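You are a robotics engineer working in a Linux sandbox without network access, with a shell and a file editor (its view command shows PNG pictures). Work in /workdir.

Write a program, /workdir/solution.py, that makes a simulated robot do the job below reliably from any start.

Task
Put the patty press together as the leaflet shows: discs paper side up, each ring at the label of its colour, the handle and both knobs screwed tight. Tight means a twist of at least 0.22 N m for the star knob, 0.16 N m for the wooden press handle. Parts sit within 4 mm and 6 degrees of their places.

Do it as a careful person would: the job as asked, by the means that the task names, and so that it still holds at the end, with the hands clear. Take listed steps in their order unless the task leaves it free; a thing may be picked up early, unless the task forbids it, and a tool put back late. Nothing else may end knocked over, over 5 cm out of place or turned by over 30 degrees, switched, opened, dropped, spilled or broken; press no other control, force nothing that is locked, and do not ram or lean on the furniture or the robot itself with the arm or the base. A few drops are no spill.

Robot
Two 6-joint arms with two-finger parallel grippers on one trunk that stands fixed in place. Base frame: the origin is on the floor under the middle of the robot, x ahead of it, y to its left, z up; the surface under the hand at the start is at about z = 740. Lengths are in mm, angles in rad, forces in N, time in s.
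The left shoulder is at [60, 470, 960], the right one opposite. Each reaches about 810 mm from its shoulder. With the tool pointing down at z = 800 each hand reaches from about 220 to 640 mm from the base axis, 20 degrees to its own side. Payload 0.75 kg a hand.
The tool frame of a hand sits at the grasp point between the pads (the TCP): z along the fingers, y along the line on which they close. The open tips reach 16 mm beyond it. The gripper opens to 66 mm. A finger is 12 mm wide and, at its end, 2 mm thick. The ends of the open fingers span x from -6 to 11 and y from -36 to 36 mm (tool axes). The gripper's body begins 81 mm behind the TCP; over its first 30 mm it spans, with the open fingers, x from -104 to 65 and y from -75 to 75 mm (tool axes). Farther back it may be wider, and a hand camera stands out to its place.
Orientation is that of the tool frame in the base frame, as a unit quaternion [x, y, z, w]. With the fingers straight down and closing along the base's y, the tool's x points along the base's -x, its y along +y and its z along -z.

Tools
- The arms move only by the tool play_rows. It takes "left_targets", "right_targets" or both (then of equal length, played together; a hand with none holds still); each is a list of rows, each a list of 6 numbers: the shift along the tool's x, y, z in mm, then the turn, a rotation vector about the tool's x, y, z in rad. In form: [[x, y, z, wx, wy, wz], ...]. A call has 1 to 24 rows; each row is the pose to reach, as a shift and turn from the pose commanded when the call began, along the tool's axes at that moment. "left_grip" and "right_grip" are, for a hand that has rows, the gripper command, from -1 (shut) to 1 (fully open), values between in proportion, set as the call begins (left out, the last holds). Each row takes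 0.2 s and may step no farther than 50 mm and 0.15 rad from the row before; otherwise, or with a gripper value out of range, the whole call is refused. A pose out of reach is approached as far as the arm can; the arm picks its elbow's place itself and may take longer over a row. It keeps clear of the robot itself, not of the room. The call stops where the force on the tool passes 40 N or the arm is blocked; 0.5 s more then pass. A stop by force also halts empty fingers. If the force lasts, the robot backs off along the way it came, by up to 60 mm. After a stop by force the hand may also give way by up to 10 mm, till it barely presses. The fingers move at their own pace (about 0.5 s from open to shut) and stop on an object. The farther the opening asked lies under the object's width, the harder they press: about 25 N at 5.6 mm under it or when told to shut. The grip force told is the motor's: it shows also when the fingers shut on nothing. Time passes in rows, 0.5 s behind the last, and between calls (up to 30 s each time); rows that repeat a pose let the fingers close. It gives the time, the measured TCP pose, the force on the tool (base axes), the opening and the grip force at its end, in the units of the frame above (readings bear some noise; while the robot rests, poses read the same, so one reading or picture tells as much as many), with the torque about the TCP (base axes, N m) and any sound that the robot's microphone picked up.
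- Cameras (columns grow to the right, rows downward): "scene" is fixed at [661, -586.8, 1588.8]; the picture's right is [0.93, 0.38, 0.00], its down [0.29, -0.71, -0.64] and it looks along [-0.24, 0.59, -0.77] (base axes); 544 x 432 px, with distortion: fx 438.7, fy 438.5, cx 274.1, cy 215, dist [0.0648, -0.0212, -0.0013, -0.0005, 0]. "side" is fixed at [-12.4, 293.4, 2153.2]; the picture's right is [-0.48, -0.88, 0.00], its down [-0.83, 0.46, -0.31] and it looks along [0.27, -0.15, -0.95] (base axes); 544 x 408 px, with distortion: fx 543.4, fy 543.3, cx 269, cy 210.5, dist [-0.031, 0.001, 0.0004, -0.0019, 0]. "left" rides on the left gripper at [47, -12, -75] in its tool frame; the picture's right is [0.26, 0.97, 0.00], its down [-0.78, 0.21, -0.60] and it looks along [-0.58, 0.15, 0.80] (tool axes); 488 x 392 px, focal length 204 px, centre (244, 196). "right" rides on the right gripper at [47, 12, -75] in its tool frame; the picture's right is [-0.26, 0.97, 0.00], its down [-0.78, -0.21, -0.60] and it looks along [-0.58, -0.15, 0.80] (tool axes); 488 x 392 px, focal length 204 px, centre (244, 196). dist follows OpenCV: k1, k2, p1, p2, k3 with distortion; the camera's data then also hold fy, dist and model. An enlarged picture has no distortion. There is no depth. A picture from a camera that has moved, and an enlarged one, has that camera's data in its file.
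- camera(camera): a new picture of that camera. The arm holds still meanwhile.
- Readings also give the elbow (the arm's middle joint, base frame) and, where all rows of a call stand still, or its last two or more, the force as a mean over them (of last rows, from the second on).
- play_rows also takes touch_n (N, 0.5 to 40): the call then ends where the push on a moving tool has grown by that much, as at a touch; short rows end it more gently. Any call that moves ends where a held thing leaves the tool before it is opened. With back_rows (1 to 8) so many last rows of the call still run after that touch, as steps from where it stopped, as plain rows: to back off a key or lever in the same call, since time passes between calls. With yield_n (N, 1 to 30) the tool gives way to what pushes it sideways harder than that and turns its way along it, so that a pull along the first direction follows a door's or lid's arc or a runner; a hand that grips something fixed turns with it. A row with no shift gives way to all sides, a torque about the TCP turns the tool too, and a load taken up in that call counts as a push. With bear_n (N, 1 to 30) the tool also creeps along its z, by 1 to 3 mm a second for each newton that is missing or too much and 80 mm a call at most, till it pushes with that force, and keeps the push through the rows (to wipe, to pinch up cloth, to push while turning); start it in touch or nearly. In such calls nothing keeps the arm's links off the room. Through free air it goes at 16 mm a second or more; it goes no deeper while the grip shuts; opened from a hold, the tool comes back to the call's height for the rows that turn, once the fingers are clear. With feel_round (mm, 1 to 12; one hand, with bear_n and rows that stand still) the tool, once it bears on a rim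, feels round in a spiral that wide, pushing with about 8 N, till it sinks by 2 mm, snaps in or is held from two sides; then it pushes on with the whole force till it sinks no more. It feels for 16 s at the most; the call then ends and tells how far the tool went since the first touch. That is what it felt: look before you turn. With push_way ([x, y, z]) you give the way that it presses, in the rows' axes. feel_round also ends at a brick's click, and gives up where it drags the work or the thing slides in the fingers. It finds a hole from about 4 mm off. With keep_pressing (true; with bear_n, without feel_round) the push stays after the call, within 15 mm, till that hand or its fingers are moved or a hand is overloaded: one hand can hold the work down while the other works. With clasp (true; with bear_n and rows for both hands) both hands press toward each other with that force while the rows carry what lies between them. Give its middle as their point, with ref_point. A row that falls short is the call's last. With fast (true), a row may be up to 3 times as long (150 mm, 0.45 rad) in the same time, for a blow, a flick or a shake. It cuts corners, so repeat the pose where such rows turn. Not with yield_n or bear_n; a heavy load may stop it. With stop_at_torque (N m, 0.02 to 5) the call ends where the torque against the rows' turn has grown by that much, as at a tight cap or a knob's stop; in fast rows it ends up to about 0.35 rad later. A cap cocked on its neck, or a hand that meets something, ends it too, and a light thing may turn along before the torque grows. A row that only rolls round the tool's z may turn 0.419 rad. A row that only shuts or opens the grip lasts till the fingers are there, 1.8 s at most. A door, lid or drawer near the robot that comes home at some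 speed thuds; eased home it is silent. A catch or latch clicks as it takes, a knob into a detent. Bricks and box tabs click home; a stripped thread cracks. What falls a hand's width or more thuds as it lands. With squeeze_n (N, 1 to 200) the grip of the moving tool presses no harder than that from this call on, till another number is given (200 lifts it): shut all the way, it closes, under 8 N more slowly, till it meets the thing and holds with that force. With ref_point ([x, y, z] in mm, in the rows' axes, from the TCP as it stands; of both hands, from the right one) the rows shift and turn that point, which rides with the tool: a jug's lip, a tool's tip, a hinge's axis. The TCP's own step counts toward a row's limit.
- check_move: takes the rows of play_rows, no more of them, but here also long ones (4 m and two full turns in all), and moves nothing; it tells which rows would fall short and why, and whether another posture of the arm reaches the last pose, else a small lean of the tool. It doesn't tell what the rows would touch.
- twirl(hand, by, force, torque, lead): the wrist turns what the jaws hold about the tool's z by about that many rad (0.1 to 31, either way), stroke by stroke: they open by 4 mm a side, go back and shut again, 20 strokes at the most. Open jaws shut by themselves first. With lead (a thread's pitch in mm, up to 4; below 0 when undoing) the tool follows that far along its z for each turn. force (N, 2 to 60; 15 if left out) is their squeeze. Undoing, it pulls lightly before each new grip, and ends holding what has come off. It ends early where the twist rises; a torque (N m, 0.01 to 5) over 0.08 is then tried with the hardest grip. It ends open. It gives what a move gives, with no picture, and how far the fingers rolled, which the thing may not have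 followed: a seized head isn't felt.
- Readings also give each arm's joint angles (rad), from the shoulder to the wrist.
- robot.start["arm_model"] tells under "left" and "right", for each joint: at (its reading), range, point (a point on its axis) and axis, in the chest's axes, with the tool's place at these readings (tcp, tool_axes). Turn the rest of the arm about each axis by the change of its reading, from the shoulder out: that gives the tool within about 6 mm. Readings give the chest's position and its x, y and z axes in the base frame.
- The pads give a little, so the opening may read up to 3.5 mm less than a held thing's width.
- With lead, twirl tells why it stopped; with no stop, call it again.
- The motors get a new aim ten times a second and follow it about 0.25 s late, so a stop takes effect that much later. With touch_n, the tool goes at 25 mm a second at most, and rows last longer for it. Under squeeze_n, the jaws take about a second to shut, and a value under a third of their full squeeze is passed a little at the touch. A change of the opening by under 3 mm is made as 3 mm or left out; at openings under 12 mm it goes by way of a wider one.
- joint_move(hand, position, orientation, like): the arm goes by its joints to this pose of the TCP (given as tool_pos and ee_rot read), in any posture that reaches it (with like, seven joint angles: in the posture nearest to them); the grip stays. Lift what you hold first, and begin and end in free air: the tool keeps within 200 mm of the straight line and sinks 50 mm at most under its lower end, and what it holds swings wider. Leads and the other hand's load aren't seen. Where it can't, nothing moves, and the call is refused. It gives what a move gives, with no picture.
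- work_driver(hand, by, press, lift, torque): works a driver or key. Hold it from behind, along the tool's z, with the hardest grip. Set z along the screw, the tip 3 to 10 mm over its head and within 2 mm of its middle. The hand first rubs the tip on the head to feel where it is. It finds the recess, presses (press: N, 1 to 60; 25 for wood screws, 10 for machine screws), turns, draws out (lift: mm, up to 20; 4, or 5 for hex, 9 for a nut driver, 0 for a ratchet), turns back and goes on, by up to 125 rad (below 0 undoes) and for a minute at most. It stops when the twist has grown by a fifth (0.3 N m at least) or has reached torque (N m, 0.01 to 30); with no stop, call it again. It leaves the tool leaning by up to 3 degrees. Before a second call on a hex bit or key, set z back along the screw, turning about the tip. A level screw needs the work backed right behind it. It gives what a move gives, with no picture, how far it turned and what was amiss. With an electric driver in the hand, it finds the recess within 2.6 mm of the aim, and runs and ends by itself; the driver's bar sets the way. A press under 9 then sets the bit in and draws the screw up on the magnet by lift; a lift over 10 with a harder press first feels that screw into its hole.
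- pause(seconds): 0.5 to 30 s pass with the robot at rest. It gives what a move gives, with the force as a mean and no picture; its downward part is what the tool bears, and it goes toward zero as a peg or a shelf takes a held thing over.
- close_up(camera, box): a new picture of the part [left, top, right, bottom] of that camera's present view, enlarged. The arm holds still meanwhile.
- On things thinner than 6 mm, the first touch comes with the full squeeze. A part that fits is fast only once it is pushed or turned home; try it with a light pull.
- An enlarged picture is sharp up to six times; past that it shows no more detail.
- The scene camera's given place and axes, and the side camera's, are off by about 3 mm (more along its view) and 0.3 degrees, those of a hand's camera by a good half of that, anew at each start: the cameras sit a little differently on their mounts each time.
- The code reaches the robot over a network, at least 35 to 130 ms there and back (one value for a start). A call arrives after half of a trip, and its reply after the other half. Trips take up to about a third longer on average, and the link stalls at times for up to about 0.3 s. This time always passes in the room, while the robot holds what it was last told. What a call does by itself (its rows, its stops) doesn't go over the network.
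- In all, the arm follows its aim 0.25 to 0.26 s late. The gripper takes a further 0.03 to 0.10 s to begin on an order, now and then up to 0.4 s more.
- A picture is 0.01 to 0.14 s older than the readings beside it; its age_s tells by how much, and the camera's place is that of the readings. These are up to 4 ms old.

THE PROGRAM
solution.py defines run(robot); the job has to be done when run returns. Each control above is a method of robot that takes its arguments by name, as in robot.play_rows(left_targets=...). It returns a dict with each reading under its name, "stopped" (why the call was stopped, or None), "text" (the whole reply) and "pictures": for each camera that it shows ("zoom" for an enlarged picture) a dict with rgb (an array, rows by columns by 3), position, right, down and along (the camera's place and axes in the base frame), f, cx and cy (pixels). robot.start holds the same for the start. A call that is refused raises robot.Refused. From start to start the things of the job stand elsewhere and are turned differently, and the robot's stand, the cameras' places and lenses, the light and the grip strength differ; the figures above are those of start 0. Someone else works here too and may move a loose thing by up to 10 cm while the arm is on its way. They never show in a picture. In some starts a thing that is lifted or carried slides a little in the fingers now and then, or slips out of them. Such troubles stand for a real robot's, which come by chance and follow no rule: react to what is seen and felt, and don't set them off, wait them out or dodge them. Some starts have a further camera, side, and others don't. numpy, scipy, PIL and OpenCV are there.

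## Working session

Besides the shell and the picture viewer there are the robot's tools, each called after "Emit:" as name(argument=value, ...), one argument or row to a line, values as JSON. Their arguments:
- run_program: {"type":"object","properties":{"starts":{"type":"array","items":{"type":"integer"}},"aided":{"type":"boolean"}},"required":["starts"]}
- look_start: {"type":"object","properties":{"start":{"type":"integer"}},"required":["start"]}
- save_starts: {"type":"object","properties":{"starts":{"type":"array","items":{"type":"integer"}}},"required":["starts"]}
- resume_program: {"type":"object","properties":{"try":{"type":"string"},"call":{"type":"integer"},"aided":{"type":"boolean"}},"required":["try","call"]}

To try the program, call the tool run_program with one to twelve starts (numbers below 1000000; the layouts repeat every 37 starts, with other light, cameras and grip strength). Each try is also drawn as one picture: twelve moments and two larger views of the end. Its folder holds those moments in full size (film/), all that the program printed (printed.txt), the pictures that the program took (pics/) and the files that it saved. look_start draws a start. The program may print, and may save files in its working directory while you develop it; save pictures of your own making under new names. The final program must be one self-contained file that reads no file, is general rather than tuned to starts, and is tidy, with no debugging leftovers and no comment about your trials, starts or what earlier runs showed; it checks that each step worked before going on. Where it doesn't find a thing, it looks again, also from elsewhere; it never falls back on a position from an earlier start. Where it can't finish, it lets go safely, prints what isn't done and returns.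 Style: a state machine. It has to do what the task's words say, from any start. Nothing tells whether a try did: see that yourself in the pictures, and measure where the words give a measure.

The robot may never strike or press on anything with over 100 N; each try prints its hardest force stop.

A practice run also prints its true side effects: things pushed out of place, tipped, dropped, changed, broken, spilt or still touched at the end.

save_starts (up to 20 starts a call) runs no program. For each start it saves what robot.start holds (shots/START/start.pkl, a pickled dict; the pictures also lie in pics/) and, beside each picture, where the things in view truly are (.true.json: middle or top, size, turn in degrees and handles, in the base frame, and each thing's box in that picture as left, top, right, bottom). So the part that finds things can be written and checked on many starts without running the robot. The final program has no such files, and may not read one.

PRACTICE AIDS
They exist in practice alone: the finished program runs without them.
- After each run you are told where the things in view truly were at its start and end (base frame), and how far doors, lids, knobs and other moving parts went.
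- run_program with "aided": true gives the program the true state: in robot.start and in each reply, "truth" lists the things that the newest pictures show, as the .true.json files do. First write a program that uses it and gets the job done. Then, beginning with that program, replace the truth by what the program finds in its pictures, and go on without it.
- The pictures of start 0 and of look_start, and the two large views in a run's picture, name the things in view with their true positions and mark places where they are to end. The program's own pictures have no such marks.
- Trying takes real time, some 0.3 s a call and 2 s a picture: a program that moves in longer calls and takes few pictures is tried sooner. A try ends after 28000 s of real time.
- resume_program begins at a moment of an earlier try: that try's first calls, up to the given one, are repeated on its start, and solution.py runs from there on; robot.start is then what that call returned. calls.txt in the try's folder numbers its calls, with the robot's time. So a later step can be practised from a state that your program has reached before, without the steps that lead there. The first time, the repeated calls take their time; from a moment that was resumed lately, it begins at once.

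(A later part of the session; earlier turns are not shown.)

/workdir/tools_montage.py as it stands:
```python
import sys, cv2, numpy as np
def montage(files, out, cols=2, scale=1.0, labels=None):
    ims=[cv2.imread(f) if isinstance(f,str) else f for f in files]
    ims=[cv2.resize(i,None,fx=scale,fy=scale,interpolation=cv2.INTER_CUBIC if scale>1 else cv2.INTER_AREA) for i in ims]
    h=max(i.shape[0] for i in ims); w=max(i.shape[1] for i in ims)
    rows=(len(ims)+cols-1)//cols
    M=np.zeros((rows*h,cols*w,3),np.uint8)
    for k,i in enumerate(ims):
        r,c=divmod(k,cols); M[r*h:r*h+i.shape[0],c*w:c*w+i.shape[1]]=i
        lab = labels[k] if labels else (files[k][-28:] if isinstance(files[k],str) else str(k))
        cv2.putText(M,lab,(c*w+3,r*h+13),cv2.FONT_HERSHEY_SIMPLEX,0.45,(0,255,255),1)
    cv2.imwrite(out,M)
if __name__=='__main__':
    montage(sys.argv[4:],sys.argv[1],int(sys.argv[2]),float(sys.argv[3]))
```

```bash
cd /workdir && cat src/i_plan.py
```

```text
# ---------------------------------------------------------------------------
# Planning: which hand takes a part, how it leans, and where the part is set down between
# ---------------------------------------------------------------------------

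LEANS = (0, 8, 16, 23, 30, 36, 42, 48, 53, 58, 70, 82, 95, 110, 122, -15, -30, -40, -55, -70, -82, -95, -110, -122)
SPIN = 15 * DEG
RELAY_COST = 3.0


def pad_of(kind):
    """The point of the tool that comes to lie on a part's axis."""
    depth = {DISC: 3.5, BAR: 4.0}.get(kind, 8.0)
    return np.array([3.4 - 0.2 * depth, 0, 15.7 - depth])


def grasp(kind, lean):
    """The tool's pose on a part, in the part's axes; lean is in degrees."""
    R, pad = pointing(0, lean * DEG), pad_of(kind)
    tips = (np.array([(-1.6, 0, 15.7), (8.3, 0, 15.7)]) - pad) @ R[2]
    return pose(max(kind.grip, kind.floor + 1.5 - tips.min()) * UP - R @ pad, R)


def opening(kind):
    return min(OPEN, kind.width + 18)


@functools.cache
def fingers(kind):
    return finger_skin(opening(kind))


@dataclass
class Way:
    """A pose of a hand on a part."""
    hand: Hand
    lean: float
    tool: np.ndarray
    cost: float
    grip: np.ndarray = None     # the tool's pose in the part's axes

    def follow(self, kind, T):
        """Moves the tool's pose along with a part that is found at T."""
        spin = heading((inv(T) @ self.tool @ inv(self.grip))[:, 0])
        period = {BAR: math.pi, KNOB: math.pi / 3}.get(kind)
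        self.tool = T @ upright((0, 0, 0), round(spin / period) * period if period else spin) @ self.grip


def cost_of(hand, kind, tool, room, lift, margin=4):
    """How awkward a pose of the tool is, and that pose raised by lift; infinite if it won't do."""
    if tool[2, 2] > -0.5:
        return math.inf
    postures = [hand.angles_for(T) for T in (tool, shifted(tool, lift * UP))]
    slack = min(map(hand.link.slack, postures))
    if slack < 0:
        return math.inf
    body, tips = room.clearance(apply(tool, GRIPPER_BODY)), room.clearance(apply(tool, fingers(kind)), 0)
    if body < margin or tips < 2:
        return math.inf
    lean, (_, _, _, twist, _, roll) = math.acos(-tool[2, 2]), np.abs(postures[0])
    return (10 * max(0, 0.3 - slack) + 60 * max(0, 0.12 - slack) + 8 / body + 5 / tips - 0.6
            + 1.6 * lean ** 2 + 0.3 * twist + 0.1 * roll ** 2)


def spins_for(kind, T, free):
    """Turns about a part's axis from which it may be held; free, where the part's own turn is still open."""
    if T[2, 2] < 0.7:
        down = heading(-T[2, :3])
        return np.array([down, down + math.pi])
    if kind is BAR:
        return np.r_[3:10, 15:22] * SPIN
    if kind is KNOB and not free:
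        return np.arange(6) * 60 * DEG
    return np.arange(24) * SPIN - heading(T[:, 0])


def costs_round(hand, kind, T, lean, spins, room, lift):
    tools = [T @ upright((0, 0, 0), spin) @ grasp(kind, lean) for spin in spins]
    return tools, np.array([cost_of(hand, kind, tool, room, lift) for tool in tools])


def ways(hands, kind, T, room, free=False, lift=45.0, turning=False, only=None):
    """The best way to hold a part at T for each hold; if turning, with room to turn it clockwise.

    A hold is what stays while the part is carried: the hand, its lean and, for the bar, its turn about the stud.
    """
    found, spins = {}, spins_for(kind, T, free)
    for hand in hands:
        if norm(T[:3, 3] - hand.link.shoulder) > 810:
            continue
        for lean in LEANS:
            if (only is not None and not any(hold[:2] == (hand, lean) for hold in only)) or (
                    T[2, 2] > 0.95 and abs(lean) > 60):
                continue
            tools, costs = costs_round(hand, kind, T, lean, spins, room, lift)
            if turning:
                costs = np.max([np.roll(costs, k) for k in range(4)], axis=0)
            for k in np.argsort(costs)[:np.isfinite(costs).sum()]:
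                hold = hand, lean, round(spins[k] / SPIN) % 12 if kind is BAR else 0
                found.setdefault(hold, Way(hand, lean, tools[k], costs[k] + 1.5 * hand.failures[lean], inv(T) @ tools[k]))
    return found


def cramped_ways(hands, thing, room):
    """Ways to hold a part where the usual ones are blocked: at finer angles, higher up, or rolled round a lying one."""
    kind, T, found = thing.kind, thing.T, []
    twists = (0, -12, 12, -24, 24) if not thing.stands else (0,) if kind in (KNOB, BAR) else (0, 7.5)
    spins = [spin + twist * DEG for spin in spins_for(kind, T, False) for twist in twists]
    rises = (0, 6) if thing.stands and kind not in (DISC, BAR) else (0,)
    for lean, spin, rise in itertools.product(range(-124, 125, 4), spins, rises):
        tool = T @ upright((0, 0, 0), spin) @ grasp(kind, lean)
        rise = max(rise, TABLE + 1.5 - apply(tool, fingers(kind))[:, 2].min())
        tool = shifted(tool, rise * UP)
        for hand in hands if rise <= 6 else ():
            cost = cost_of(hand, kind, tool, room, 45.0, 2) + 0.3 * rise + 1.5 * hand.failures[lean]
            if np.isfinite(cost):
                found.append(Way(hand, lean, tool, cost, inv(T) @ tool))
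    return found


@dataclass
class Move:
    """A pick and a put; spot is the part's pose on the table, or None if it goes into the press."""
    pick: Way = None
    put: Way = None
    spot: np.ndarray = None
    cost: float = math.inf


def joined(picks, puts, spot=None):
    moves = [Move(way, puts[key], spot, way.cost + puts[key].cost) for key, way in picks.items() if key in puts]
    return min(moves, key=lambda move: move.cost, default=Move())


def free_spots(world, room, kind, reachers):
    """Points of the table with room for a part, the roomy ones that are handy for two hands first."""
    low, high = world.ground.outline.min(0), world.ground.outline.max(0)
    rim = np.array([level(angle) for angle in np.arange(0, 2 * math.pi, 0.15)])
    spots = []
    for x in np.arange(low[0], high[0], 10.0):
        for y in np.arange(low[1], high[1], 10.0):
            spot = np.array([x, y, TABLE])
            reach = [norm(spot - hand.link.shoulder) for hand in reachers]
            if max(reach) < 760 and world.ground.depth(spot) > kind.radius / 2 + 18 and room.clearance(spot[None], 0) >= 22:
                margin = room.clearance(spot + max(kind.radius, 22) * rim, 0)
                if margin >= 4:
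                    spots.append((sum(max(0, r - 560) ** 2 for r in reach) + 1e5 / margin
                                  + 20 * norm(spot - world.calibration.base[:3, 3]), x, y))
    kept = []
    for _, x, y in sorted(spots):
        if all(math.hypot(x - other[0], y - other[1]) > 35 for other in kept + world.barred):
            kept.append(np.array([x, y, 0]))
    return kept


def plan_move(world, hands, thing, slot):
    """The next move that brings a part to its slot: straight there, or by way of the table."""
    kind, room, place = thing.kind, world.room(thing), world.place_of(slot)
    picks = ways(hands, kind, thing.T, room)
    puts = ways(hands, kind, place, room, True, slot.entry - slot.seat + 30, slot.twist > 0)
    best = joined(picks, puts)
    if not puts or kind is BAR:
        return best
    if not picks:
        return plan_shift(world, hands, thing, cramped_ways(hands, thing, room))
    cheapest = [min(found.values(), key=lambda way: way.cost) for found in (picks, puts)]
    least = sum(way.cost for way in cheapest) + RELAY_COST
    spots = free_spots(world, room, kind, [way.hand for way in cheapest]) if best.cost > least else []
    for count, spot in enumerate(spots[:30]):
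        if count >= 6 and np.isfinite(best.cost):
            break
        T = pose(spot + TABLE * UP)
        there = ways(hands, kind, T, room, True, only={*picks, *puts})
        move = joined(picks, there, T)
        move.cost += joined(there, puts).cost + RELAY_COST
        best = min(best, move, key=lambda m: m.cost)
    return best if np.isfinite(best.cost) else plan_shift(world, hands, thing, picks.values())


def plan_shift(world, hands, thing, picks):
    """A move that takes a part as it rests to a spot where it is easier to get at, or to stand up."""
    kind, room, best = thing.kind, world.room(thing), Move()
    picks = sorted(picks, key=lambda way: way.cost)[:12]
    spots = free_spots(world, room, kind, [picks[0].hand]) if picks and thing.home is None else []
    later = world.later_room(kind)
    for count, spot in enumerate(spots[:30]):
        if count >= 4 and np.isfinite(best.cost):
            break
        standing = ways(hands, kind, pose(spot + TABLE * UP), later, True)
        for yaw in np.arange(0, 360, 30) * DEG:
            carry = upright(spot, yaw) @ pose(thing.middle * (-1, -1, 0))
            there = standing if thing.stands else ways(hands, kind, carry @ thing.T, later, only=standing)
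            for pick in picks:
                put = Way(pick.hand, pick.lean, carry @ pick.tool, cost_of(pick.hand, kind, carry @ pick.tool, room, 45.0))
                move = Move(pick, put, carry @ thing.T, pick.cost + put.cost + joined(there, standing).cost + RELAY_COST)
                best = min(best, move, key=lambda m: m.cost)
    return best


def plan_clearing(world, hands, thing):
    """A move that takes a part away in time, if the growing press would make it much harder to get at."""
    if thing.kind is BAR or norm(thing.middle - world.calibration.base[:3, 3]) > 260:
        return Move()
    later = min((way.cost for way in ways(hands, thing.kind, thing.T, world.later_room(thing.kind)).values()),
                default=math.inf)
    if later < 2 * RELAY_COST:
        return Move()
    room = world.room(thing)
    picks = ways(hands, thing.kind, thing.T, room).values() or cramped_ways(hands, thing, room)
    return plan_shift(world, hands, thing, [way for way in picks if way.cost + RELAY_COST < later])


def plan_return(world, thing, pick):
    """The move that takes a held part back to where it last rested on the table."""
    if thing.home is None:
        return Move(pick, pick, thing.table_pose)
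    if thing.kind is BAR:
        return Move(pick, Way(pick.hand, pick.lean, thing.home @ inv(thing.T) @ pick.tool, 0), thing.home)
    for way in ways([pick.hand], thing.kind, thing.home, world.room(), True, only={(pick.hand, pick.lean)}).values():
        return Move(pick, way, thing.home)
    raise Trouble(f"there is no place to put the {thing.kind.name} down")


@dataclass
class Strokes:
    """How a hand screws a part down: from the turn `first` about the part, by span at a time."""
    hand: Hand
    lean: float = 0.0
    first: float = 0.0
    span: float = 0.0
    cost: float = math.inf


def plan_strokes(hand, kind, T, room):
    spins, best = np.arange(0, 2 * math.pi - 0.01, SPIN), Strokes(hand)
    for lean in [lean for lean in LEANS if 0 <= lean <= 50]:
        tools, costs = costs_round(hand, kind, upright(T[:3, 3]), lean, spins, room, 5.0)
        rolls = [hand.angles_for(tool)[5] for tool in tools]
        for first in range(len(spins)):
            worst = costs[first]
            for count in range(1, 17):
                worst = max(worst, costs[first - count])
                if not np.isfinite(worst) or abs(rolls[first - count] - rolls[first - count + 1]) > 1:
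                    break
                cost = worst + 20 / count + 1.5 * hand.failures[lean]
                if count >= (6 if kind is KNOB else 4) and cost < best.cost:
                    best = Strokes(hand, lean, spins[first], count * SPIN, cost)
    return best


def viewpoints(hand, point, room, distance=190.0):
    """Poses from which the hand's camera has a clear view of a point, the handiest first."""
    found = []
    for lean in (0, 15, 30, 45):
        for turn in (0, -0.6, 0.6, -1.2, 1.2):
            R = pointing(heading(point - hand.link.shoulder) + turn, lean * DEG)
            tool = pose(point - R @ (hand.mount[:3, 3] + distance * np.array([-0.25, 0, 0.97])), R)
            gripper = apply(tool, np.vstack([GRIPPER_BODY, finger_skin(OPEN)]))
            if hand.link.slack(hand.angles_for(tool)) > 0.14 and room.clearance(gripper) >= 14:
                found.append((lean + 25 * abs(turn), tool))
    return [tool for _, tool in sorted(found, key=lambda f: f[0])]


def base_views(world, hand, tool, kind, held):
    """Poses near that of a tool that holds a part, from which its camera sees the base; the best first."""
    room, found = world.room(), []
    points = np.vstack([GRIPPER_BODY, finger_skin(hand.width), apply(held, kind.skin)])
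    for ahead, aside in itertools.product((0, -55, -110, 55), (0, -55, 55)):
        shift = rot(heading(-tool[:, 0]) * UP) @ (ahead, aside, 0)
        T = shifted(tool, shift + 0.1 * norm(shift) * UP)
        if not shift.any() or (hand.link.slack(hand.angles_for(T)) > 0.03 and room.clearance(apply(T, points)) >= 8):
            found.append((0.3 * norm(shift) - min(70, world.base_in_view(hand, T, [(kind.shape, T @ held, 2.0)])), T))
    return [T for _, T in sorted(found, key=lambda f: f[0])]


def hover_over(tool, room, points, height=65.0):
    """A pose straight over a tool's pose, and one beside that from which the camera looks down on it."""
    back = max(0.0, -tool[2, 0] - 0.25) * 1.4 * height * level(heading(tool[:, 2]))
    for up in np.arange(height, height + 130, 10):
        over, beside = shifted(tool, up * UP), shifted(tool, up * UP - back)
        if room.clearance(apply(beside, points)) >= 8:
            return over, beside
    return (shifted(tool, height * UP),) * 2


def route(hand, target, room, points):
    """Postures that take the hand to target with points (tool axes) well over all that stands between."""
    start, best, widest = hand.T, None, 2
    for draw_in in (0, 120):
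        for height in np.arange(min(start[2, 3], target[2, 3]), 1100, 20):
            stops = [shifted(T, max(0, height - T[2, 3]) * UP) for T in (start, target)]
            if draw_in:
                middle = hand.pose_at(np.mean([hand.angles_for(T) for T in stops], axis=0))
                stops.insert(1, shifted(middle, draw_in * level(heading(hand.link.shoulder - middle[:3, 3]))))
            if min(hand.link.slack(hand.angles_for(T)) for T in stops) < -0.02:
                continue
            margin = 22
            for q in (q for pair in zip(stops, stops[1:]) for q in hand.arc(*pair, 14.0)):
                cloud = apply(hand.pose_at(q), points)
                margin = min(margin, room.clearance(cloud) if cloud[:, 2].min() > TABLE + 50 else 0)
                if margin <= widest:
                    break
            if margin > widest:
                best, widest = stops, margin
            if widest >= 14:
                break
        if widest >= 14:
            break
    if best is None:
        raise Trouble("there is no clear way for the " + hand.side + " hand")
    return (hand.line(start, best[0]) + [q for pair in zip(best, best[1:]) for q in hand.arc(*pair)]
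            + hand.line(best[-1], target))
```

```bash
cd /workdir && cat src/j_job.py
```

```text
# ---------------------------------------------------------------------------
# The job
# ---------------------------------------------------------------------------

class State(Enum):
    SURVEY = auto()     # look over the table with both hands' cameras
    CHOOSE = auto()     # take the leaflet's next step and plan a move for it
    SEARCH = auto()     # look for a missing part from other places
    APPROACH = auto()   # go over the part and see that it is still there
    GRASP = auto()
    CARRY = auto()
    INSERT = auto()
    SET_DOWN = auto()   # put the part on the table, for the other hand or another grip
    SCREW = auto()
    VERIFY = auto()     # see that the part sits in its place
    RECOVER = auto()    # get clear after trouble
    INSPECT = auto()    # see how the press stands after trouble
    FINISH = auto()     # let go, draw back and tell what isn't done
    END = auto()


PARK = (310, 480, 1020, 0, 0)
LOOKOUTS = ((360, 170, 960, -15, 18), (400, 120, 960, -42, -5), (420, 270, 970, -20, -18), (380, 400, 970, 0, -22))
MORE_LOOKOUTS = ((380, 90, 960, -55, 40), (330, 260, 1000, -25, 25), (380, 300, 1020, -10, 5))
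NUDGES = ((0, 0), (0, 0), (1.3, 0), (-1.3, 0), (0, 1.3), (0, -1.3))     # aims for the tries to put a part in
PITCH, STOP_TWIST = 1.5, 0.35
MOST = {"troubles": 8, "moves": 14, "searches": 2}                      # in one step


def station(hand, x, y, z, yaw, lean):
    """A pose that is given for the left hand, mirrored for the right one."""
    sign = 1 if hand.side == "left" else -1
    return pose((x, sign * y, z), pointing(sign * yaw * DEG, lean * DEG))


class Job:
    def __init__(self, robot):
        self.robot, self.calibration = robot, Calibration()
        self.hands = [Hand(robot, side, self.calibration) for side in ("right", "left")]
        self.world = World(self.calibration)
        self.hand = self.hands[0]                       # the one at work; the other is parked
        self.slot = self.thing = self.move = None       # the step, its part and the plan for it
        self.held = None                                # the part's pose in tool axes while it is held
        self.doubt = False                              # whether the press may not be as it is thought to be
        self.sought = set()                             # missing kinds of parts that have been searched for
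        self.spent = Counter()                          # in this step, of what MOST limits

    def run(self):
        state = State.SURVEY
        while state is not State.END:
            try:
                state = getattr(self, state.name.lower())()
            except (Trouble, self.robot.Refused) as trouble:
                print(f"{state.name.lower()} ({self.slot.name if self.slot else 'start'}): {trouble}")
                self.spent["troubles"] += 1
                if state is State.FINISH:
                    return
                hopeless = self.slot is None or self.spent["troubles"] > MOST["troubles"] + 2
                state = State.FINISH if hopeless else State.RECOVER

    # -- Moving ------------------------------------------------------------

    def outline(self):
        """Points of the working hand and what it holds, in tool axes."""
        load = [] if self.held is None else [apply(self.held, self.thing.kind.skin)]
        return np.vstack([GRIPPER_BODY, finger_skin(self.hand.width), *load])

    def travel(self, target):
        self.hand.follow(route(self.hand, target, self.world.room(), self.outline()))

    def work_with(self, hand):
        if hand is not self.hand:
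            self.travel(station(self.hand, *PARK))
            self.hand = hand

    def holds(self):
        return self.held is not None and self.thing.kind.fills(self.hand.width)

    def take_hold(self, kind):
        self.hand.grip(0)
        self.hand.relax()
        if not kind.fills(self.hand.width):
            raise Trouble(f"the fingers haven't got the {kind.name}")

    def let_go(self):
        """Opens the fingers and goes up to where the camera looks down on the part."""
        hand = self.hand
        hand.grip(np.clip(hand.width + 13, 30, OPEN))
        self.held = None
        hand.glide(*hover_over(hand.T, self.world.room(), self.outline()))

    def lift_out(self, height):
        """Raises the held part to a height over its place's entry, if it is lower."""
        gap = self.world.place_of(self.slot, self.slot.entry + height)[2, 3] - (self.hand.T @ self.held)[2, 3]
        if gap > 1:
            self.hand.rise(gap)

    def goal(self, height):
        """The pose that the held part is to have at a height over where it first meets its place."""
        if self.move.spot is not None:
            return shifted(self.move.spot, height * UP)
        return self.world.place_of(self.slot, self.slot.entry + height)

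    def tool_for(self, goal):
        """The planned pose of the tool, corrected so that the held part comes to lie at goal."""
        R = self.move.put.tool[:3, :3]
        R = rot(swing(R @ self.held[:3, 2], goal[:3, 2])) @ R
        if self.thing.kind is BAR:
            R = rot(wrap(2 * (heading(goal[:, 0]) - heading(R @ self.held[:3, 0]))) / 2 * UP) @ R
        return pose(goal[:3, 3] - R @ self.held[:3, 3], R)

    # -- Looking -----------------------------------------------------------

    def load(self):
        """What the hand holds, as something that hides other things."""
        return [] if self.held is None else [(self.thing.kind.shape, self.hand.T @ self.held, 2.0)]

    def look_round(self, fallen=False):
        """Takes a wide picture, notes what it shows of the base and the loose parts, and returns it."""
        hand, picture = self.hand, self.hand.look()
        self.world.track_base(hand, [picture], self.load())
        if self.held is not None:
            picture.cover(apply(hand.T @ self.held, self.thing.kind.skin))
        self.world.scan(hand, picture, fallen)
        return picture

    def see_base(self, pictures=None):
        """Measures where the base is, from a wide picture and any enlarged ones; False if it is hidden."""
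        hand, world = self.hand, self.world
        pictures = pictures or [hand.look()]
        sight = world.track_base(hand, pictures, self.load())
        if sight is not Sight.MISSED:
            return sight is Sight.SEEN
        self.calibration.loosen_base(5, 0.03)
        if world.track_base(hand, pictures[:1], self.load()) is Sight.SEEN or world.find_base(hand, pictures[0]):
            return True
        self.doubt = True
        raise Trouble("the base isn't where it was")

    def locate(self, kind, T, own, slot=None):
        """A part's pose from an enlarged picture; own is the covariance of where it was thought to be."""
        hand, others = self.hand, self.world.occluders(slot)
        for reach, astray in ((8, 0), (30, 8)):
            prior = self.calibration.expect(hand, T, own + scatter(astray, 0, 0, 0), slot is not None)
            fit = search([hand.look_closely(kind, T, 1.5 * reach)], kind.shape, prior, others, reach, kind.yaws)
            if fit.score >= kind.sure - 0.08 * (slot is not None) and fit.count >= 25:
                return self.calibration.learn(hand, prior, fit, slot is not None)
        raise Trouble(f"the {kind.name} isn't seen where it should be")

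    def see_held(self, target=()):
        """Measures how the part sits in the fingers; returns the picture, which also shows the target's points."""
        hand, kind = self.hand, self.thing.kind
        if not self.holds():
            raise Trouble(f"the {kind.name} isn't in the fingers")
        picture = hand.look_at(np.vstack([apply(self.held, kind.skin), *(apply(inv(hand.T), p) for p in target)]), 18)
        others = [(shape, inv(hand.T) @ T, margin) for shape, T, margin in self.world.occluders()]
        fit = search([picture], kind.shape, between_pads(kind, self.held), others, 5, kind.yaws)
        if fit.score < kind.sure + 0.2:
            slid = find_slid(picture, kind, self.held, others)
            fit = slid if slid.score > max(fit.score + 0.1, 0.55) and slid.count > fit.count else fit
        if fit.support > 0.45:
            self.held = fit.T
        elif self.move.spot is None:
            raise Trouble(f"the {kind.name} isn't made out in the fingers")
        return hand.placed(picture)

    def line_up(self, height):
        """Brings the held part to a height over its place and measures both from there."""
        hand, kind = self.hand, self.thing.kind
        for _ in range(3):
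            self.check_hold()
            hand.come_down_to(self.tool_for(self.goal(height)))
            close = self.see_held([apply(self.goal(-8), kind.skin[kind.skin[:, 2] < 1])])
            pictures = [hand.look(), close]
            self.see_base(pictures)
            if kind is HANDLE:
                self.world.track_stud(hand, pictures, self.load())
            miss = hand.miss(self.tool_for(self.goal(height)), self.held[:3, 3])
            if norm(miss[:2]) < 4 and norm(miss[3:]) < 0.05:
                return

    def check_hold(self):
        """Sees to it that a part that has slid in the fingers can still be put in."""
        slot, tool = self.slot, self.tool_for(self.world.place_of(self.slot))
        if (apart(tool, self.move.put.tool) > (8, 0.12)).any() and np.isinf(
                cost_of(self.hand, slot.kind, tool, self.world.room(), slot.entry - slot.seat + 12)):
            raise Trouble(f"the {slot.kind.name} has slid too far in the fingers")

    # -- States ------------------------------------------------------------

    def survey(self):
        """Goes round the lookouts till the base is found, which calibrates the arms, and then again to take stock."""
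        world = self.world
        for hand in self.hands:
            hand.relax()
            hand.sweep_to(station(hand, *PARK), width=OPEN)
        for lookouts in (LOOKOUTS, LOOKOUTS, MORE_LOOKOUTS, LOOKOUTS + MORE_LOOKOUTS):
            calibrated = world.has_base
            for hand in self.hands:
                for lookout in lookouts:
                    hand.sweep_to(station(hand, *lookout))
                    hand.measured = hand.measured or hand.find_mount()
                    picture = hand.look()
                    if world.has_base:
                        world.track_base(hand, [picture])
                    else:
                        world.find_base(hand, picture)
                    if calibrated:
                        world.ground.take_in(picture)
                        world.leaflet.take_in(picture)
                        world.scan(hand, picture)
                hand.sweep_to(station(hand, *PARK))
            if world.leaflet.T is not None:
                return State.CHOOSE
        raise Trouble("the base or the leaflet isn't found")

    def choose(self):
        world = self.world
        slot = self.slot if self.doubt else next((slot for slot in world.slots if not slot.done), None)
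        if slot is None:
            return State.FINISH
        if slot is not self.slot:
            self.slot, self.spent = slot, Counter()
            for hand in self.hands:
                hand.failures.clear()
        if self.spent["troubles"] > MOST["troubles"] or self.spent["moves"] > MOST["moves"]:
            return State.FINISH
        if self.doubt:
            return State.INSPECT
        self.spent["moves"] += 1
        if slot.filled:
            return State.SCREW
        self.sought &= set(world.missing())
        if self.sought != set(world.missing()):
            return State.SEARCH
        for thing in world.things if self.spent["moves"] < 4 else ():
            move = Move() if thing.kind is slot.kind else plan_clearing(world, self.hands, thing)
            if np.isfinite(move.cost):
                self.move, self.thing = move, thing
                return State.APPROACH
        things = [thing for thing in world.things if thing.kind is slot.kind]
        things = [thing for thing in things if thing.home is not None] or things
        plans = [(plan_move(world, self.hands, thing, slot), thing) for thing in things]
        move, thing = min(plans, key=lambda plan: plan[0].cost, default=(Move(), None))
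        if np.isinf(move.cost):
            return State.SEARCH if self.spent["searches"] < MOST["searches"] else State.FINISH
        self.move, self.thing = move, thing
        return State.APPROACH

    def search(self):
        world = self.world
        self.spent["searches"] += 1
        self.sought = set(world.missing())
        low, high = world.ground.outline.min(0), world.ground.outline.max(0)
        points = [np.array([x, y, TABLE]) for x in np.linspace(low[0] + 50, high[0] - 130, 3)
                  for y in np.linspace(low[1] + 60, high[1] - 60, 6)]
        while points:
            point = points.pop(np.argmin([norm(point - self.hand.T[:3, 3]) for point in points]))
            hand = min(self.hands, key=lambda h: norm(point - h.link.shoulder))
            views = viewpoints(hand, point, world.room())
            if views:
                self.work_with(hand)
                self.travel(views[min(len(views), self.spent["searches"]) - 1])
                self.look_round(fallen=True)
            if self.sought - set(world.missing()):
                self.spent["searches"] = 0
                break
        return State.CHOOSE

    def approach(self):
        pick, thing = self.move.pick, self.thing
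        self.work_with(pick.hand)
        self.hand.grip(opening(thing.kind))
        planned = thing.middle
        self.travel(hover_over(pick.tool, self.world.room(), self.outline())[1])
        self.look_round(fallen=not thing.stands)
        if thing not in self.world.things or norm(thing.middle - planned) > 10:
            return State.CHOOSE
        pick.follow(thing.kind, thing.T)
        if np.isinf(cost_of(self.hand, thing.kind, pick.tool, self.world.room(thing), 30, 2)):
            return State.CHOOSE
        return State.GRASP

    def grasp(self):
        hand, thing, kind, pick = self.hand, self.thing, self.thing.kind, self.move.pick
        pad, loose = pad_of(kind), 0.004 if thing.stands and thing.home is None else 0.03
        gap = apply(thing.T, kind.skin)[:, 2].max() + 7 - apply(pick.tool, fingers(kind))[:, 2].min()
        for _ in range(3):
            hand.come_down_to(shifted(pick.tool, gap * UP))
            thing.T = self.locate(kind, resting(thing), scatter(4, 100 * loose, loose, 0.2))
            pick.follow(kind, resting(thing))
            miss = hand.miss(pick.tool, pad)
            if norm(miss[:2]) < 4 and norm(miss[3:]) < 0.06:
                break
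        if hand.lower(pick.tool, pad, 4.0) > 3:
            raise Trouble("the fingers don't get down beside the " + kind.name)
        self.take_hold(kind)
        self.world.things.remove(thing)
        self.held = between_pads(kind, inv(hand.T) @ thing.T).T
        hand.rise(32)
        if thing.home is not None:
            self.lift_out(18)
        self.see_held()
        return State.CARRY

    def carry(self):
        height = 70 if self.move.spot is not None or self.slot.entry < 50 else 40
        over = self.tool_for(self.goal(height))
        if self.move.spot is not None:
            self.travel(over)
            return State.SET_DOWN
        for T in base_views(self.world, self.hand, over, self.thing.kind, self.held)[:3]:
            self.travel(T)
            self.see_held()
            if self.see_base():
                if apart(T, over)[0] > 1:
                    self.travel(self.tool_for(self.goal(height)))
                return State.INSERT
        raise Trouble("the base is hidden from the camera")

    def insert(self):
        hand, slot, kind = self.hand, self.slot, self.thing.kind
        depth = 4 if slot.twist else slot.entry - slot.seat
        for nudge in NUDGES:
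            self.line_up(10)
            foot, mouth = self.held[:3, 3], self.goal(-min(depth, 5)) @ pose((*nudge, 0))
            above = hand.lower(self.tool_for(mouth), foot, 2.0, yaw_arm=POST_X * (kind is BAR))
            if above < DOWN and depth > 5:
                above = hand.lower(self.tool_for(self.goal(-depth)), foot, min(10.0, depth / 4), 6.0, guided=True)
            self.calibration.loosen_base(0.5, 0.003)
            hand.relax()
            if above < DOWN:
                break
            self.lift_out(18)
            self.see_held()
        else:
            raise Trouble(f"the {kind.name} doesn't go in")
        if not self.holds():
            raise Trouble(f"the {kind.name} isn't in the fingers")
        slot.height = slot.entry - 5 if slot.twist else slot.seat
        if slot.twist:
            hand.circle(hand.T, foot, -40 * DEG, 1.5)
        self.let_go()
        return State.SCREW if slot.twist else State.VERIFY

    def set_down(self):
        """Lets go only once the part is down on the table; where it came from is known to be free."""
        hand, world, kind, spot = self.hand, self.world, self.thing.kind, self.move.spot
        self.see_held()
        picture = self.look_round()
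        taken = is_taken(picture, kind, spot) or world.room().clearance(apply(self.goal(2), kind.skin), 0) < 2
        for _ in range(0 if taken and apart(spot, self.thing.table_pose)[0] > 1 else 2):
            hand.come_down_to(self.tool_for(self.goal(14)))
            self.see_held()
            above = hand.lower(self.tool_for(self.goal(-1)), self.held[:3, 3], 2.5)
            hand.relax()
            if above < 4.5:
                self.thing = Thing(kind, resting(Thing(kind, hand.T @ self.held)))
                world.things.append(self.thing)
                self.let_go()
                return State.CHOOSE
        world.barred.append(spot[:3, 3])
        raise Trouble(f"the spot for the {kind.name} isn't free")

    def screw(self):
        """Turns the part down stroke by stroke, till it is at its seat and takes more twist than is asked."""
        slot, kind, world = self.slot, self.slot.kind, self.world
        room, pad = world.room(), pad_of(kind)
        plans = [plan_strokes(hand, kind, world.place_of(slot), room) for hand in self.hands]
        strokes = min(plans, key=lambda plan: plan.cost + (plan.hand is not self.hand))
        if np.isinf(strokes.cost):
            raise Trouble(f"no hand can turn the {kind.name}")
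        self.work_with(hand := strokes.hand)
        hand.grip(opening(kind))
        T = world.place_of(slot, slot.height)
        self.travel(hover_over(upright(T[:3, 3], strokes.first) @ grasp(kind, strokes.lean), room, self.outline(), 45)[1])
        heights, running, firm, at = [], [], 0, None
        while firm < 2:
            self.see_base()
            T = self.locate(kind, T, scatter(0.6, 1.5 if heights else 4, 0.01, 0.3), slot)
            heights.append(T[2, 3] - self.calibration.base[2, 3])
            slot.height = float(np.clip(heights[-1], slot.seat, slot.entry))
            seated = heights[-1] < slot.seat + 2
            if norm(T[:2, 3] - world.place_of(slot)[:2, 3]) > 3:
                raise Trouble(f"the {kind.name} isn't on its thread")
            if descent(heights, 6 if seated else 10) < 0.5:
                if seated:
                    break       # the fingers slip at their full grip, which takes more twist than is asked
                hand.failures[strokes.lean] += 1
                raise Trouble(f"the {kind.name} doesn't go down on its thread")
            back = (strokes.first - heading(T[:, 0]) + 8 * DEG) % (60 * DEG) - 8 * DEG if kind is KNOB else 0.0
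            start, span = strokes.first - back, strokes.span - back
            tool = upright(world.place_of(slot, slot.height)[:3, 3], start) @ grasp(kind, strokes.lean)
            if at is None:
                hand.come_down_to(shifted(tool, 6 * UP))
            else:
                turn = (start - at + 0.5) % (2 * math.pi) - 0.5
                hand.circle(turned(tool, -turn * UP, apply(tool, pad)), pad, turn, -4, 0.125)
            hand.lower(tool, pad, 2.5)
            press = 4.0 if descent(heights, 3) < 0.4 and not seated else 1.5
            gently = heights[-1] < slot.seat + 0.7 + PITCH * span / (2 * math.pi)
            turn, twist = self.stroke(min(span, 1.14), press, 0.05) if gently else self.stroke(span, press, 0.11)
            if seated:
                firm = firm + 1 if twist - np.median(running or [STOP_TWIST]) > slot.twist else 0
            elif np.isfinite(twist):
                running.append(twist)
            hand.grip(opening(kind))
            at, T = start - turn, T @ upright((0, 0, -PITCH * turn / (2 * math.pi)), -turn)
        slot.tight = True
        self.let_go()
        return State.VERIFY

    def stroke(self, span, press, step):
        """Takes the part and turns it clockwise; returns the angle and the last twist, infinite at a firm stop."""
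        hand, kind = self.hand, self.slot.kind
        self.take_hold(kind)
        begin = hand.T
        try:
            twist = hand.circle(begin, pad_of(kind), -span, press + PITCH * span / (2 * math.pi), step,
                                stop_at_torque=STOP_TWIST)
        except Stopped as stop:
            if "torque" not in str(stop):
                raise
            twist = math.inf
        self.calibration.loosen_base(0.5, 0.003)
        return (heading(begin[:, 1]) - heading(hand.T[:, 1]) + 0.3) % (2 * math.pi) - 0.3, twist

    def verify(self):
        slot, world = self.slot, self.world
        self.see_base()
        T = self.locate(slot.kind, world.place_of(slot), scatter(1.5, 2, 0.03, 0.02 if slot.kind is BAR else 0.3), slot)
        if world.height_in(slot, T) is None:
            raise Trouble(f"the {slot.kind.name} doesn't sit in its place")
        return State.CHOOSE

    def recover(self):
        """Takes a held part back to where it was picked up; else gets clear and looks round."""
        hand, world, thing = self.hand, self.world, self.thing
        hand.relax()
        if self.move is not None and not self.slot.filled:
            hand.failures[self.move.pick.lean] += 1
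        if self.holds() and not self.slot.filled:
            if self.move.spot is None:
                self.lift_out(18)
            self.move = plan_return(world, thing, self.move.pick)
            return State.CARRY
        self.doubt = self.doubt or self.held is not None or self.slot.filled
        if self.doubt:
            self.calibration.loosen_base(6, 0.04)
        self.let_go()
        if thing in world.things:
            world.things.remove(thing)
            self.doubt = self.doubt or thing.home is not None
        self.look_round(fallen=True)
        return State.CHOOSE

    def inspect(self):
        """Looks down on the step's place, for the base and for a part that lies in that place or askew on it."""
        slot, world, room = self.slot, self.world, self.world.room()
        place = world.place_of(slot)[:3, 3]
        views = [(hand, tool) for hand in sorted(self.hands, key=lambda hand: hand is not self.hand)
                 for tool in viewpoints(hand, place, room)[:4]]
        for hand, tool in views[self.spent["inspections"] % 2::2][:3]:
            self.work_with(hand)
            self.travel(tool)
            self.spent["inspections"] += 1
            T = world.find_on_press(hand, slot) if self.see_base() else None
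            if T is not None:
                slot.height = world.height_in(slot, T)
                if not slot.filled:
                    slot.tight = False
                    world.things.append(Thing(slot.kind, T, home=self.thing.table_pose))
                break
            self.look_round(fallen=True)
            if not slot.filled and slot.kind not in world.missing():
                break
        self.doubt = False
        return State.CHOOSE

    def finish(self):
        hand, undone = self.hand, [slot.name for slot in self.world.slots if not slot.done]
        print("Not done: " + ", ".join(undone) if undone else "The press is put together.")
        if self.slot is None:
            return State.END
        if self.holds():
            hand.lower(shifted(hand.T, (TABLE - hand.T[2, 3]) * UP), self.held[:3, 3], 5.0, guided=True)
            hand.relax()
        if hand.squeeze > 2 or self.held is not None:
            self.let_go()
        self.travel(station(hand, *PARK))
        return State.END


def descent(heights, strokes):
    """How far a part has gone down in so many last strokes; infinite if there were fewer."""
    return heights[-1 - strokes] - heights[-1] if len(heights) > strokes else math.inf


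def run(robot):
    Job(robot).run()
```

```bash
cd /workdir && cat exp/lg.py && cat exp/spy.py && cat dev.py | head -120 && cat brief
```

```text
from dev import *
KINDS={k.name:k for k in [DISC,*RINGS.values(),FOLLOWER,SLEEVE,BAR,HANDLE,SPRING,KNOB,BASE]}
class Log:
    def __init__(s,run):
        s.d=pickle.load(open(f'runs/{run}/log.pkl','rb')); s.pics=s.d['pics']; s.fits=s.d['fits']; s.run=run
    def pic(s,i,place=None):
        e=s.pics[i]; d=dict(e['data']); d['rgb']=cv2.imdecode(d['rgb'],1); p=Picture(d,e['mount'])
        for h in finger_hulls(e['width']): p.cover(h)
        p.place=e['T']@e['mount'] if place is None else place; return p
    def fit(s,k):
        f=s.fits[k]; return [s.pic(*x) for x in f['pics']],KINDS[f['kind']],Fit(*f['prior']),[(KINDS[n].shape,T,m) for n,T,m in f['others']]+[(POSTS,f['pics'][0][1]@inv(s.pics[f['pics'][0][0]]['T']@s.pics[f['pics'][0][0]]['mount'])@s.pics[f['pics'][0][0]]['base'],-.3)],f
    def drawfit(s,k,scale=1,which=None):
        ps,kind,prior,others,f=s.fit(k); return [draw(p,[(kind.shape,f['T'],others)],scale) for p in ps]
    def job(s,n):
        ns={}; src=open('exp/spy.py').read(); g=globals(); exec(src[src.index('def dump'):src.index('SNAPS={}')].replace('for k in KINDS','for k in KINDS.values()'),g)
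        class R: start=s.d['start']
        job=Job(R); name,d=pickle.loads(s.d['snaps'][n]); restore(job,d); return job
if __name__=='__main__':
    ims=[];names=[]
    for a in sys.argv[1:]:
        if '_' in a: L=Log(a); continue
        if a[0]=='p': ims.append(draw(L.pic(int(a[1:])),[],1)); names.append(a+' '+L.pics[int(a[1:])]['tag'])
        else:
            for im in L.drawfit(int(a)): ims.append(im); names.append('%s %s %s %.2f'%(L.run[4:],a,L.fits[int(a)]['by'],L.fits[int(a)]['support']))
    montage(ims,'tmp/m.png',3 if len(ims)<10 else 4,1 if len(ims)<10 else .75,names)


# ===== development only =====
import pickle, time, traceback, sys
np.set_printoptions(precision=1, suppress=True, linewidth=200)
PICS=[]; NOTES=open('notes.txt','w'); FITS=[]
def note(*a):
    print(*a,file=NOTES,flush=True)
class Spy:
    def __init__(s,robot): s.robot=robot; s.start=robot.start; s.Refused=robot.Refused; s.truth=robot.start.get('truth'); s.hands={}; s.tag=''; s.n=0; s.clock=0
    def __getattr__(s,name):
        f=getattr(s.robot,name)
        def call(**kw):
            if time.time()-T0>CAP: raise Cap()
            s.n+=1; r=f(**kw); s.clock=r.get('clock',s.clock)
            if name in('camera','close_up'):
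                s.truth=r.get('truth'); h=s.hands.get(kw['camera']); d=dict(list(r['pictures'].values())[0]); d['rgb']=cv2.imencode('.jpg',d['rgb'],[1,97,cv2.IMWRITE_JPEG_SAMPLING_FACTOR,cv2.IMWRITE_JPEG_SAMPLING_FACTOR_444])[1]
                PICS.append(dict(n=s.n,tag=s.tag,cam=kw['camera'],data=d,truth=s.truth,**(dict(T=h.T,q=h.q,mount=h.mount,width=h.width,base=h.calibration.base) if h else {})))
            else:
                if r.get('stopped'): note('   STOP',s.n,r['stopped'])
                for l in r['text'].split('\n'):
                    if 'ound' in l or 'heard' in l: note('   SOUND',s.n,l[-200:])
            return r
        return call
_picture=Hand.picture
def picture(s,data):
    p=_picture(s,data); p.index=len(PICS)-1; return p
Hand.picture=picture
MOVES=[]
_send=Hand.send
def send(s,commands,width=None,**o):
    m=dict(n=SPY.n,side=s.side,c0=s.command,q0=s.q,commands=np.array(commands),tag=SPY.tag,by=sys._getframe(1).f_code.co_name,by2=sys._getframe(2).f_code.co_name,load=JOB.held is not None and JOB.thing.kind.name); MOVES.append(m)
    try: _send(s,commands,width,**o)
    finally: m.update(q=s.q,F=s.force,M=s.torque,width=s.width,clock=SPY.clock)
Hand.send=send
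_anchor=Hand.anchor
def anchor(s,command):
    m=dict(n=SPY.n,side=s.side,c0=s.command,q0=s.q,commands=np.array([command]),tag=SPY.tag,by='anchor',by2=sys._getframe(2).f_code.co_name,sense=s.sense.copy()); MOVES.append(m)
    try: _anchor(s,command)
    finally: m.update(q=s.q,F=s.force,M=s.torque,width=s.width,clock=SPY.clock)
Hand.anchor=anchor
CAP=8400; T0=time.time()
class Cap(Exception): pass
KINDS=[DISC,*RINGS.values(),FOLLOWER,SLEEVE,BAR,HANDLE,SPRING,KNOB,BASE]
def true_of(kind,T):
    c=[t for t in (SPY.truth or []) if all(w in t['name'].split() for w in kind.name.split())]
    m=apply(T,(0,-8,43) if kind is BASE else (0,0,kind.height/2))
    if not c: return ''
    t=min(c,key=lambda t:norm(np.array(t['centre'])-m)); return 'err %s tilt %s'%(m-t['centre'],t['tilt'])
_search=search
def search(pictures,shape,prior,others,reach,yaws=(0.0,),starts=None):
    f=_search(pictures,shape,prior,others,reach,yaws,starts); k=[k for k in KINDS if k.shape is shape][0]
    names=[([q.name for q in KINDS if q.shape is o[0]][0],o[1],o[2]) for o in others if o[0] is not POSTS]
    FITS.append(dict(pics=[(p.index,p.place.copy()) for p in pictures],kind=k.name,prior=(prior.T,prior.spread),T=f.T,others=names,support=f.support,starts=starts,reach=reach,by=sys._getframe(1).f_code.co_name))
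    note('   fit%d'%(len(FITS)-1),sys._getframe(1).f_code.co_name,k.name,'sup %.2f n %d'%(f.support,f.count),change(prior.T,f.T)*[1,1,1,57,57,57]); return f
def wrapm(cls,name,after):
    f=getattr(cls,name)
    def g(s,*a,**k):
        r=f(s,*a,**k); after(s,r,*a,**k); return r
    setattr(cls,name,g)
def rel(T): return apply(inv(JOB.calibration.base),T[:3,3])
wrapm(Job,'locate',lambda s,r,kind,*a,**k:note('      at',r[:3,3],rel(r),true_of(kind,r)))
wrapm(Job,'see_held',lambda s,r,*a,**k:note('      held',s.held[:3,3],'w',s.hand.width,true_of(s.thing.kind,s.hand.T@s.held)))
wrapm(Job,'see_base',lambda s,r,*a,**k:note('      base',true_of(BASE,s.calibration.base),'' if s.held is None else '| held '+true_of(s.thing.kind,s.hand.T@s.held)))
MM=[1,1,1,57,57,57]
def counted(name,fmt):
    f=getattr(Hand,name)
    def g(s,*a,**k):
        n=SPY.n; r=f(s,*a,**k); note('      '+name,SPY.n-n,'calls',*fmt(s,r,*a,**k)); return r
    setattr(Hand,name,g)
counted('come_down_to',lambda s,r,T:(change(s.T,T)*MM,))
STEPS=[]
wrapm(Hand,'steer',lambda s,r,T,p,*a:STEPS.append(s.miss(T,p)))
counted('lower',lambda s,r,T,p,*a,**k:(s.miss(T,p)*MM,rel(s.T@pose(p)),'' if k.get('guided') else ' '.join('%.1f'%norm(m[:2]) for m in STEPS),STEPS.clear() or ''))
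counted('circle',lambda s,r,T,p,a,*b,**k:('%d'%(a/DEG),rel(s.T@pose(p)),'Mz %.2f w %.1f'%(r,s.width)))
wrapm(Job,'choose',lambda s,r:r is State.APPROACH and note('   plan',s.thing.kind.name,s.move.pick.hand.side,s.move.pick.lean,'%.1f %.1f'%(s.move.pick.cost,s.move.put.cost),s.thing.middle,None if s.move.spot is None else s.move.spot[:3,3]))
wrapm(Job,'survey',lambda s,r:note('   found',[(t.kind.name,*t.middle[:2].astype(int).tolist()) for t in s.world.things],'missing',[k.name for k in s.world.missing()]))
_ps=plan_strokes
def plan_strokes(*a):
    r=_ps(*a); note('   strokes',r.hand.side,r.lean,'first %d span %d cost %.1f'%(r.first/DEG,r.span/DEG,r.cost)); return r
_fs=find_slid
def find_slid(p,k,h,o):
    r=_fs(p,k,h,o); note('   slid? sup %.2f n %d'%(r.support,r.count),change(h,r.T)*MM); return r
def dump(job):
    w=job.world; idx=lambda l,x:None if x is None else l.index(x)
    way=lambda y:y and (y.hand.side,y.lean,y.tool,y.cost,y.grip)
    return dict(cal=(job.calibration.x,job.calibration.P),hands=[{k:v for k,v in vars(h).items() if k not in('robot','calibration','link','reply')} for h in job.hands],hand=job.hands.index(job.hand),
      things=[(t.kind.name,t.T,t.merit,t.home) for t in w.things],doubt=job.doubt,spent=dict(job.spent),slots=[{k:v for k,v in vars(s).items() if k in('height','tight','aside')} for s in w.slots],slot=idx(w.slots,job.slot),leaflet=w.leaflet.T,outline=w.ground.outline,held=job.held,
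      thing=job.thing and (job.thing.kind.name,job.thing.T,w.things.index(job.thing) if job.thing in w.things else None),move=job.move and (way(job.move.pick),way(job.move.put),job.move.spot,job.move.cost))
def restore(job,d):
    w=job.world; K={k.name:k for k in KINDS}; H={h.side:h for h in job.hands}; job.calibration.x,job.calibration.P=d['cal']
    for h,v in zip(job.hands,d['hands']): vars(h).update(v)
    job.hand=job.hands[d['hand']]; w.things=[Thing(K[n],*r) for n,*r in d['things']]; job.doubt=d.get('doubt',False); job.spent=Counter(d.get('spent',{})); w.has_base=True; w.leaflet.T=d['leaflet']; w.ground.outline=d['outline']; job.held=d['held']
    for s,v in zip(w.slots,d['slots']):
        if v.pop('filled',False): s.height=s.seat
        vars(s).update(v)
    job.slot=None if d['slot'] is None else w.slots[d['slot']]
    if d['thing']: job.thing=Thing(K[d['thing'][0]],d['thing'][1]) if d['thing'][2] is None else w.things[d['thing'][2]]
    if d['move']: job.move=Move(*[y and Way(H[y[0]],*y[1:]) for y in d['move'][:2]],*d['move'][2:])
SNAPS={}
def wrap_state(name):
    f=getattr(Job,name)
    def g(s):
        SPY.tag=name+' '+(s.slot.name[:12] if s.slot else ''); note('[%d] %s'%(SPY.n,SPY.tag),'t=%.0f cpu=%.0f real=%.0f'%(SPY.clock,time.process_time(),time.time()-T0))
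        SNAPS.setdefault(SPY.n,pickle.dumps((name,dump(s))))
        if STOP(s,name): return State.END
        try: return f(s)
        except Trouble as e: note('   TROUBLE',e); raise
    setattr(Job,name,g)
for st in State:
    if st is not State.END: wrap_state(st.name.lower())
STOP=lambda job,name:False
RESUME=None
def run(robot):
    global SPY,JOB
    SPY=Spy(robot)
    if RESUME: SPY.start=dict(robot.start,**RESUME[1]); SPY.n=RESUME[2]
    JOB=job=Job(SPY); SPY.hands={h.side:h for h in job.hands}
    try:
        if RESUME:
            name,d=pickle.loads(RESUME[0]); restore(job,d); Job.survey=lambda s:State[name.upper()]
        job.run()
    except Cap: print('CAP')
    except Exception: note(traceback.format_exc()); print(traceback.format_exc()[-600:])
    finally:
        pickle.dump(dict(pics=PICS,fits=FITS,snaps=SNAPS,moves=MOVES,start={k:v for k,v in SPY.start.items() if k not in('pictures','text')}),open('log.pkl','wb'))
        print('calls',SPY.n,'cpu %.0f'%time.process_time(),'done',sum(s.done for s in job.world.slots))
"""development helpers: loads the sources into one namespace"""
import glob, json, pickle, sys, os
for _f in sorted(glob.glob('/workdir/src/[a-y]_*.py')): exec(compile(open(_f).read(),_f,'exec'))
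from tools_montage import montage
np.set_printoptions(precision=2, suppress=True, linewidth=200)
def loadpic(f):
    j=json.load(open(f.replace('.png','.json'))); j['rgb']=cv2.imread(f)[:,:,::-1].copy(); return j
def draw(p,items,scale=2,gamma=0.8,crop=None):
    im=(255*(p.rgb/255.)**gamma).astype(np.uint8)[:,:,::-1].copy()
    im=cv2.resize(im,None,fx=scale,fy=scale,interpolation=cv2.INTER_CUBIC)
    cs,_=cv2.findContours(p.covered,cv2.RETR_LIST,cv2.CHAIN_APPROX_SIMPLE)
    cv2.polylines(im,[((c+.5)*scale).astype(np.int32) for c in cs],True,(255,0,255),1)
    allp=[]
    for it in items:
        o=Outline(p,it[0],it[1],it[2] if len(it)>2 else ())
        if not len(o.local): continue
        off,w=o.candidates(2.0); ok=(w*np.exp(-.5*(off/.6)**2)).max(1)>0.08
        for u,g in zip(o.pixels,ok): cv2.circle(im,tuple(((u+.5)*scale*16-8).astype(int)),14,(0,255,0) if g else (0,0,255),-1,cv2.LINE_AA,4)
        allp.append(o.pixels)
    if crop and allp:
        c=(np.vstack(allp).mean(0)*scale).astype(int); c=np.clip(c,crop//2,np.array(im.shape[1::-1])-crop//2)
        im=im[c[1]-crop//2:c[1]+crop//2,c[0]-crop//2:c[0]+crop//2].copy()
    return im
def tool_of(r,h): return pose(r[h+'_tool_pos'],Rotation.from_quat(r[h+'_ee_rot']).as_matrix())
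#!/bin/bash
# brief RUN... : troubles and last lines
cd /workdir; for r in "$@"; do for d in runs/${r}*; do echo "== $d"; grep -v "torque grew" $d/notes.txt | grep -B${B:-3} -A${A:-0} "TROUBLE\|Traceback\|STOP\|SOUND" | cut -c1-150 | tail -${N:-24}; tail -1 $d/notes.txt; done; done
```

```bash
cd /workdir && for s in 4 5 13 19 9 11 12; do echo "== $s"; grep -n "DROP\|drops" runs/031_start$s/notes.txt | cut -c1-220; tail -3 runs/031_start$s/printed.txt | cut -c1-250; done; ls runs/031_start4 | head -20
```

```text
== 4
43:   drops {8: 'over', 16: 'lift', 10: 'travel', 3: 'lift'}
152:   DROP lift red ring [559.4 319.3 769.2] [-326.3   62.5   15.2]
400:   DROP over follower [529.5 -87.  854.9] [ 76.7   0.1 100.9]
513:   DROP travel sleeve [ 544.4 -209.4  838.5] [200.4   5.   84.5]
carry (sleeve on the green side's post): the held thing left the tool
Not done: sleeve on the green side's post, bar, handle, spring on the red side's post, spring on the green side's post, knob on the red side's post, knob on the green side's post
calls 1206 cpu 186 done 10
== 5
43:   drops {12: 'travel', 5: 'travel', 2: 'over', 9: 'lift'}
107:   DROP over disc [527.6 -72.  835.2] [78.1  0.1 81.2]
198:   DROP travel green ring [560.4 311.7 885.8] [-305.6   34.2  131.8]
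345:   DROP lift sleeve [ 537.  -210.3  768.8] [216.    7.3  14.8]
grasp (sleeve on the red side's post): the held thing left the tool
Not done: sleeve on the red side's post, sleeve on the green side's post, bar, handle, spring on the red side's post, spring on the green side's post, knob on the red side's post, knob on the green side's post
calls 847 cpu 162 done 9
== 13
45:   drops {11: 'travel', 9: 'lift', 2: 'travel', 7: 'travel'}
109:   DROP travel disc [396.8 131.4 890.7] [179.1  30.6 136.7]
288:   DROP travel follower [603.4 226.  930.9] [ 276.3 -172.7  176.9]
377:   DROP lift sleeve [ 371.6 -268.3  771. ] [-220.6   54.1   17. ]
grasp (sleeve on the red side's post): the held thing left the tool
Not done: sleeve on the green side's post, bar, handle, spring on the red side's post, spring on the green side's post, knob on the red side's post, knob on the green side's post
calls 1266 cpu 161 done 10
== 19
41:   drops {8: 'travel', 15: 'lift', 16: 'travel', 13: 'travel'}
318:   DROP travel follower [584.7 167.9 887.7] [-268.7   93.   133.7]
620:   DROP travel spring [ 581.4 -293.3  852. ] [191.4 138.3  98. ]
carry (spring on the red side's post): the held thing left the tool
Not done: spring on the red side's post, spring on the green side's post, knob on the red side's post, knob on the green side's post
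calls 1446 cpu 128 done 13
== 9
44:   drops {11: 'lineup', 7: 'travel', 9: 'travel', 15: 'lift'}
358:   DROP travel follower [425.3  12.3 809.6] [-145.   -98.1   55.6]
carry (follower at the yellow label): the held thing left the tool
Not done: follower at the green label, sleeve on the red side's post, sleeve on the green side's post, bar, handle, spring on the red side's post, spring on the green side's post, knob on the red side's post, knob on the green side's post
calls 1122 cpu 203 done 8
== 11
42:   drops {2: 'travel', 8: 'travel', 11: 'over', 16: 'travel'}
121:   DROP travel disc [283.6 215.8 795.7] [-280.9 -188.2   41.7]
369:   DROP travel follower [526.2  74.6 888. ] [-133.5   45.6  134. ]
carry (follower at the green label): the held thing left the tool
Not done: follower at the green label, sleeve on the red side's post, sleeve on the green side's post, bar, handle, spring on the red side's post, spring on the green side's post, knob on the red side's post, knob on the green side's post
calls 932 cpu 166 done 8
== 12
44:   drops {3: 'over', 12: 'over', 0: 'lift', 11: 'lineup'}
49:   DROP lift disc [381.9 208.4 768.8] [-226.2 -132.1   14.8]
165:   DROP over red ring [516.6  55.3 833.6] [-77.9  -0.2  79.6]
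452:   DROP lineup bar [512.5 -21.1 861. ] [ -0.1  -1.  107. ]
505:   DROP over handle [464.9   4.8 873.2] [-26.1 -48.  119.2]
carry (handle): the held thing left the tool
Not done: handle, spring on the red side's post, spring on the green side's post, knob on the red side's post, knob on the green side's post
calls 1216 cpu 155 done 12
calls.txt
film
film.png
log.pkl
notes.txt
pics
printed.txt
solution.py
```

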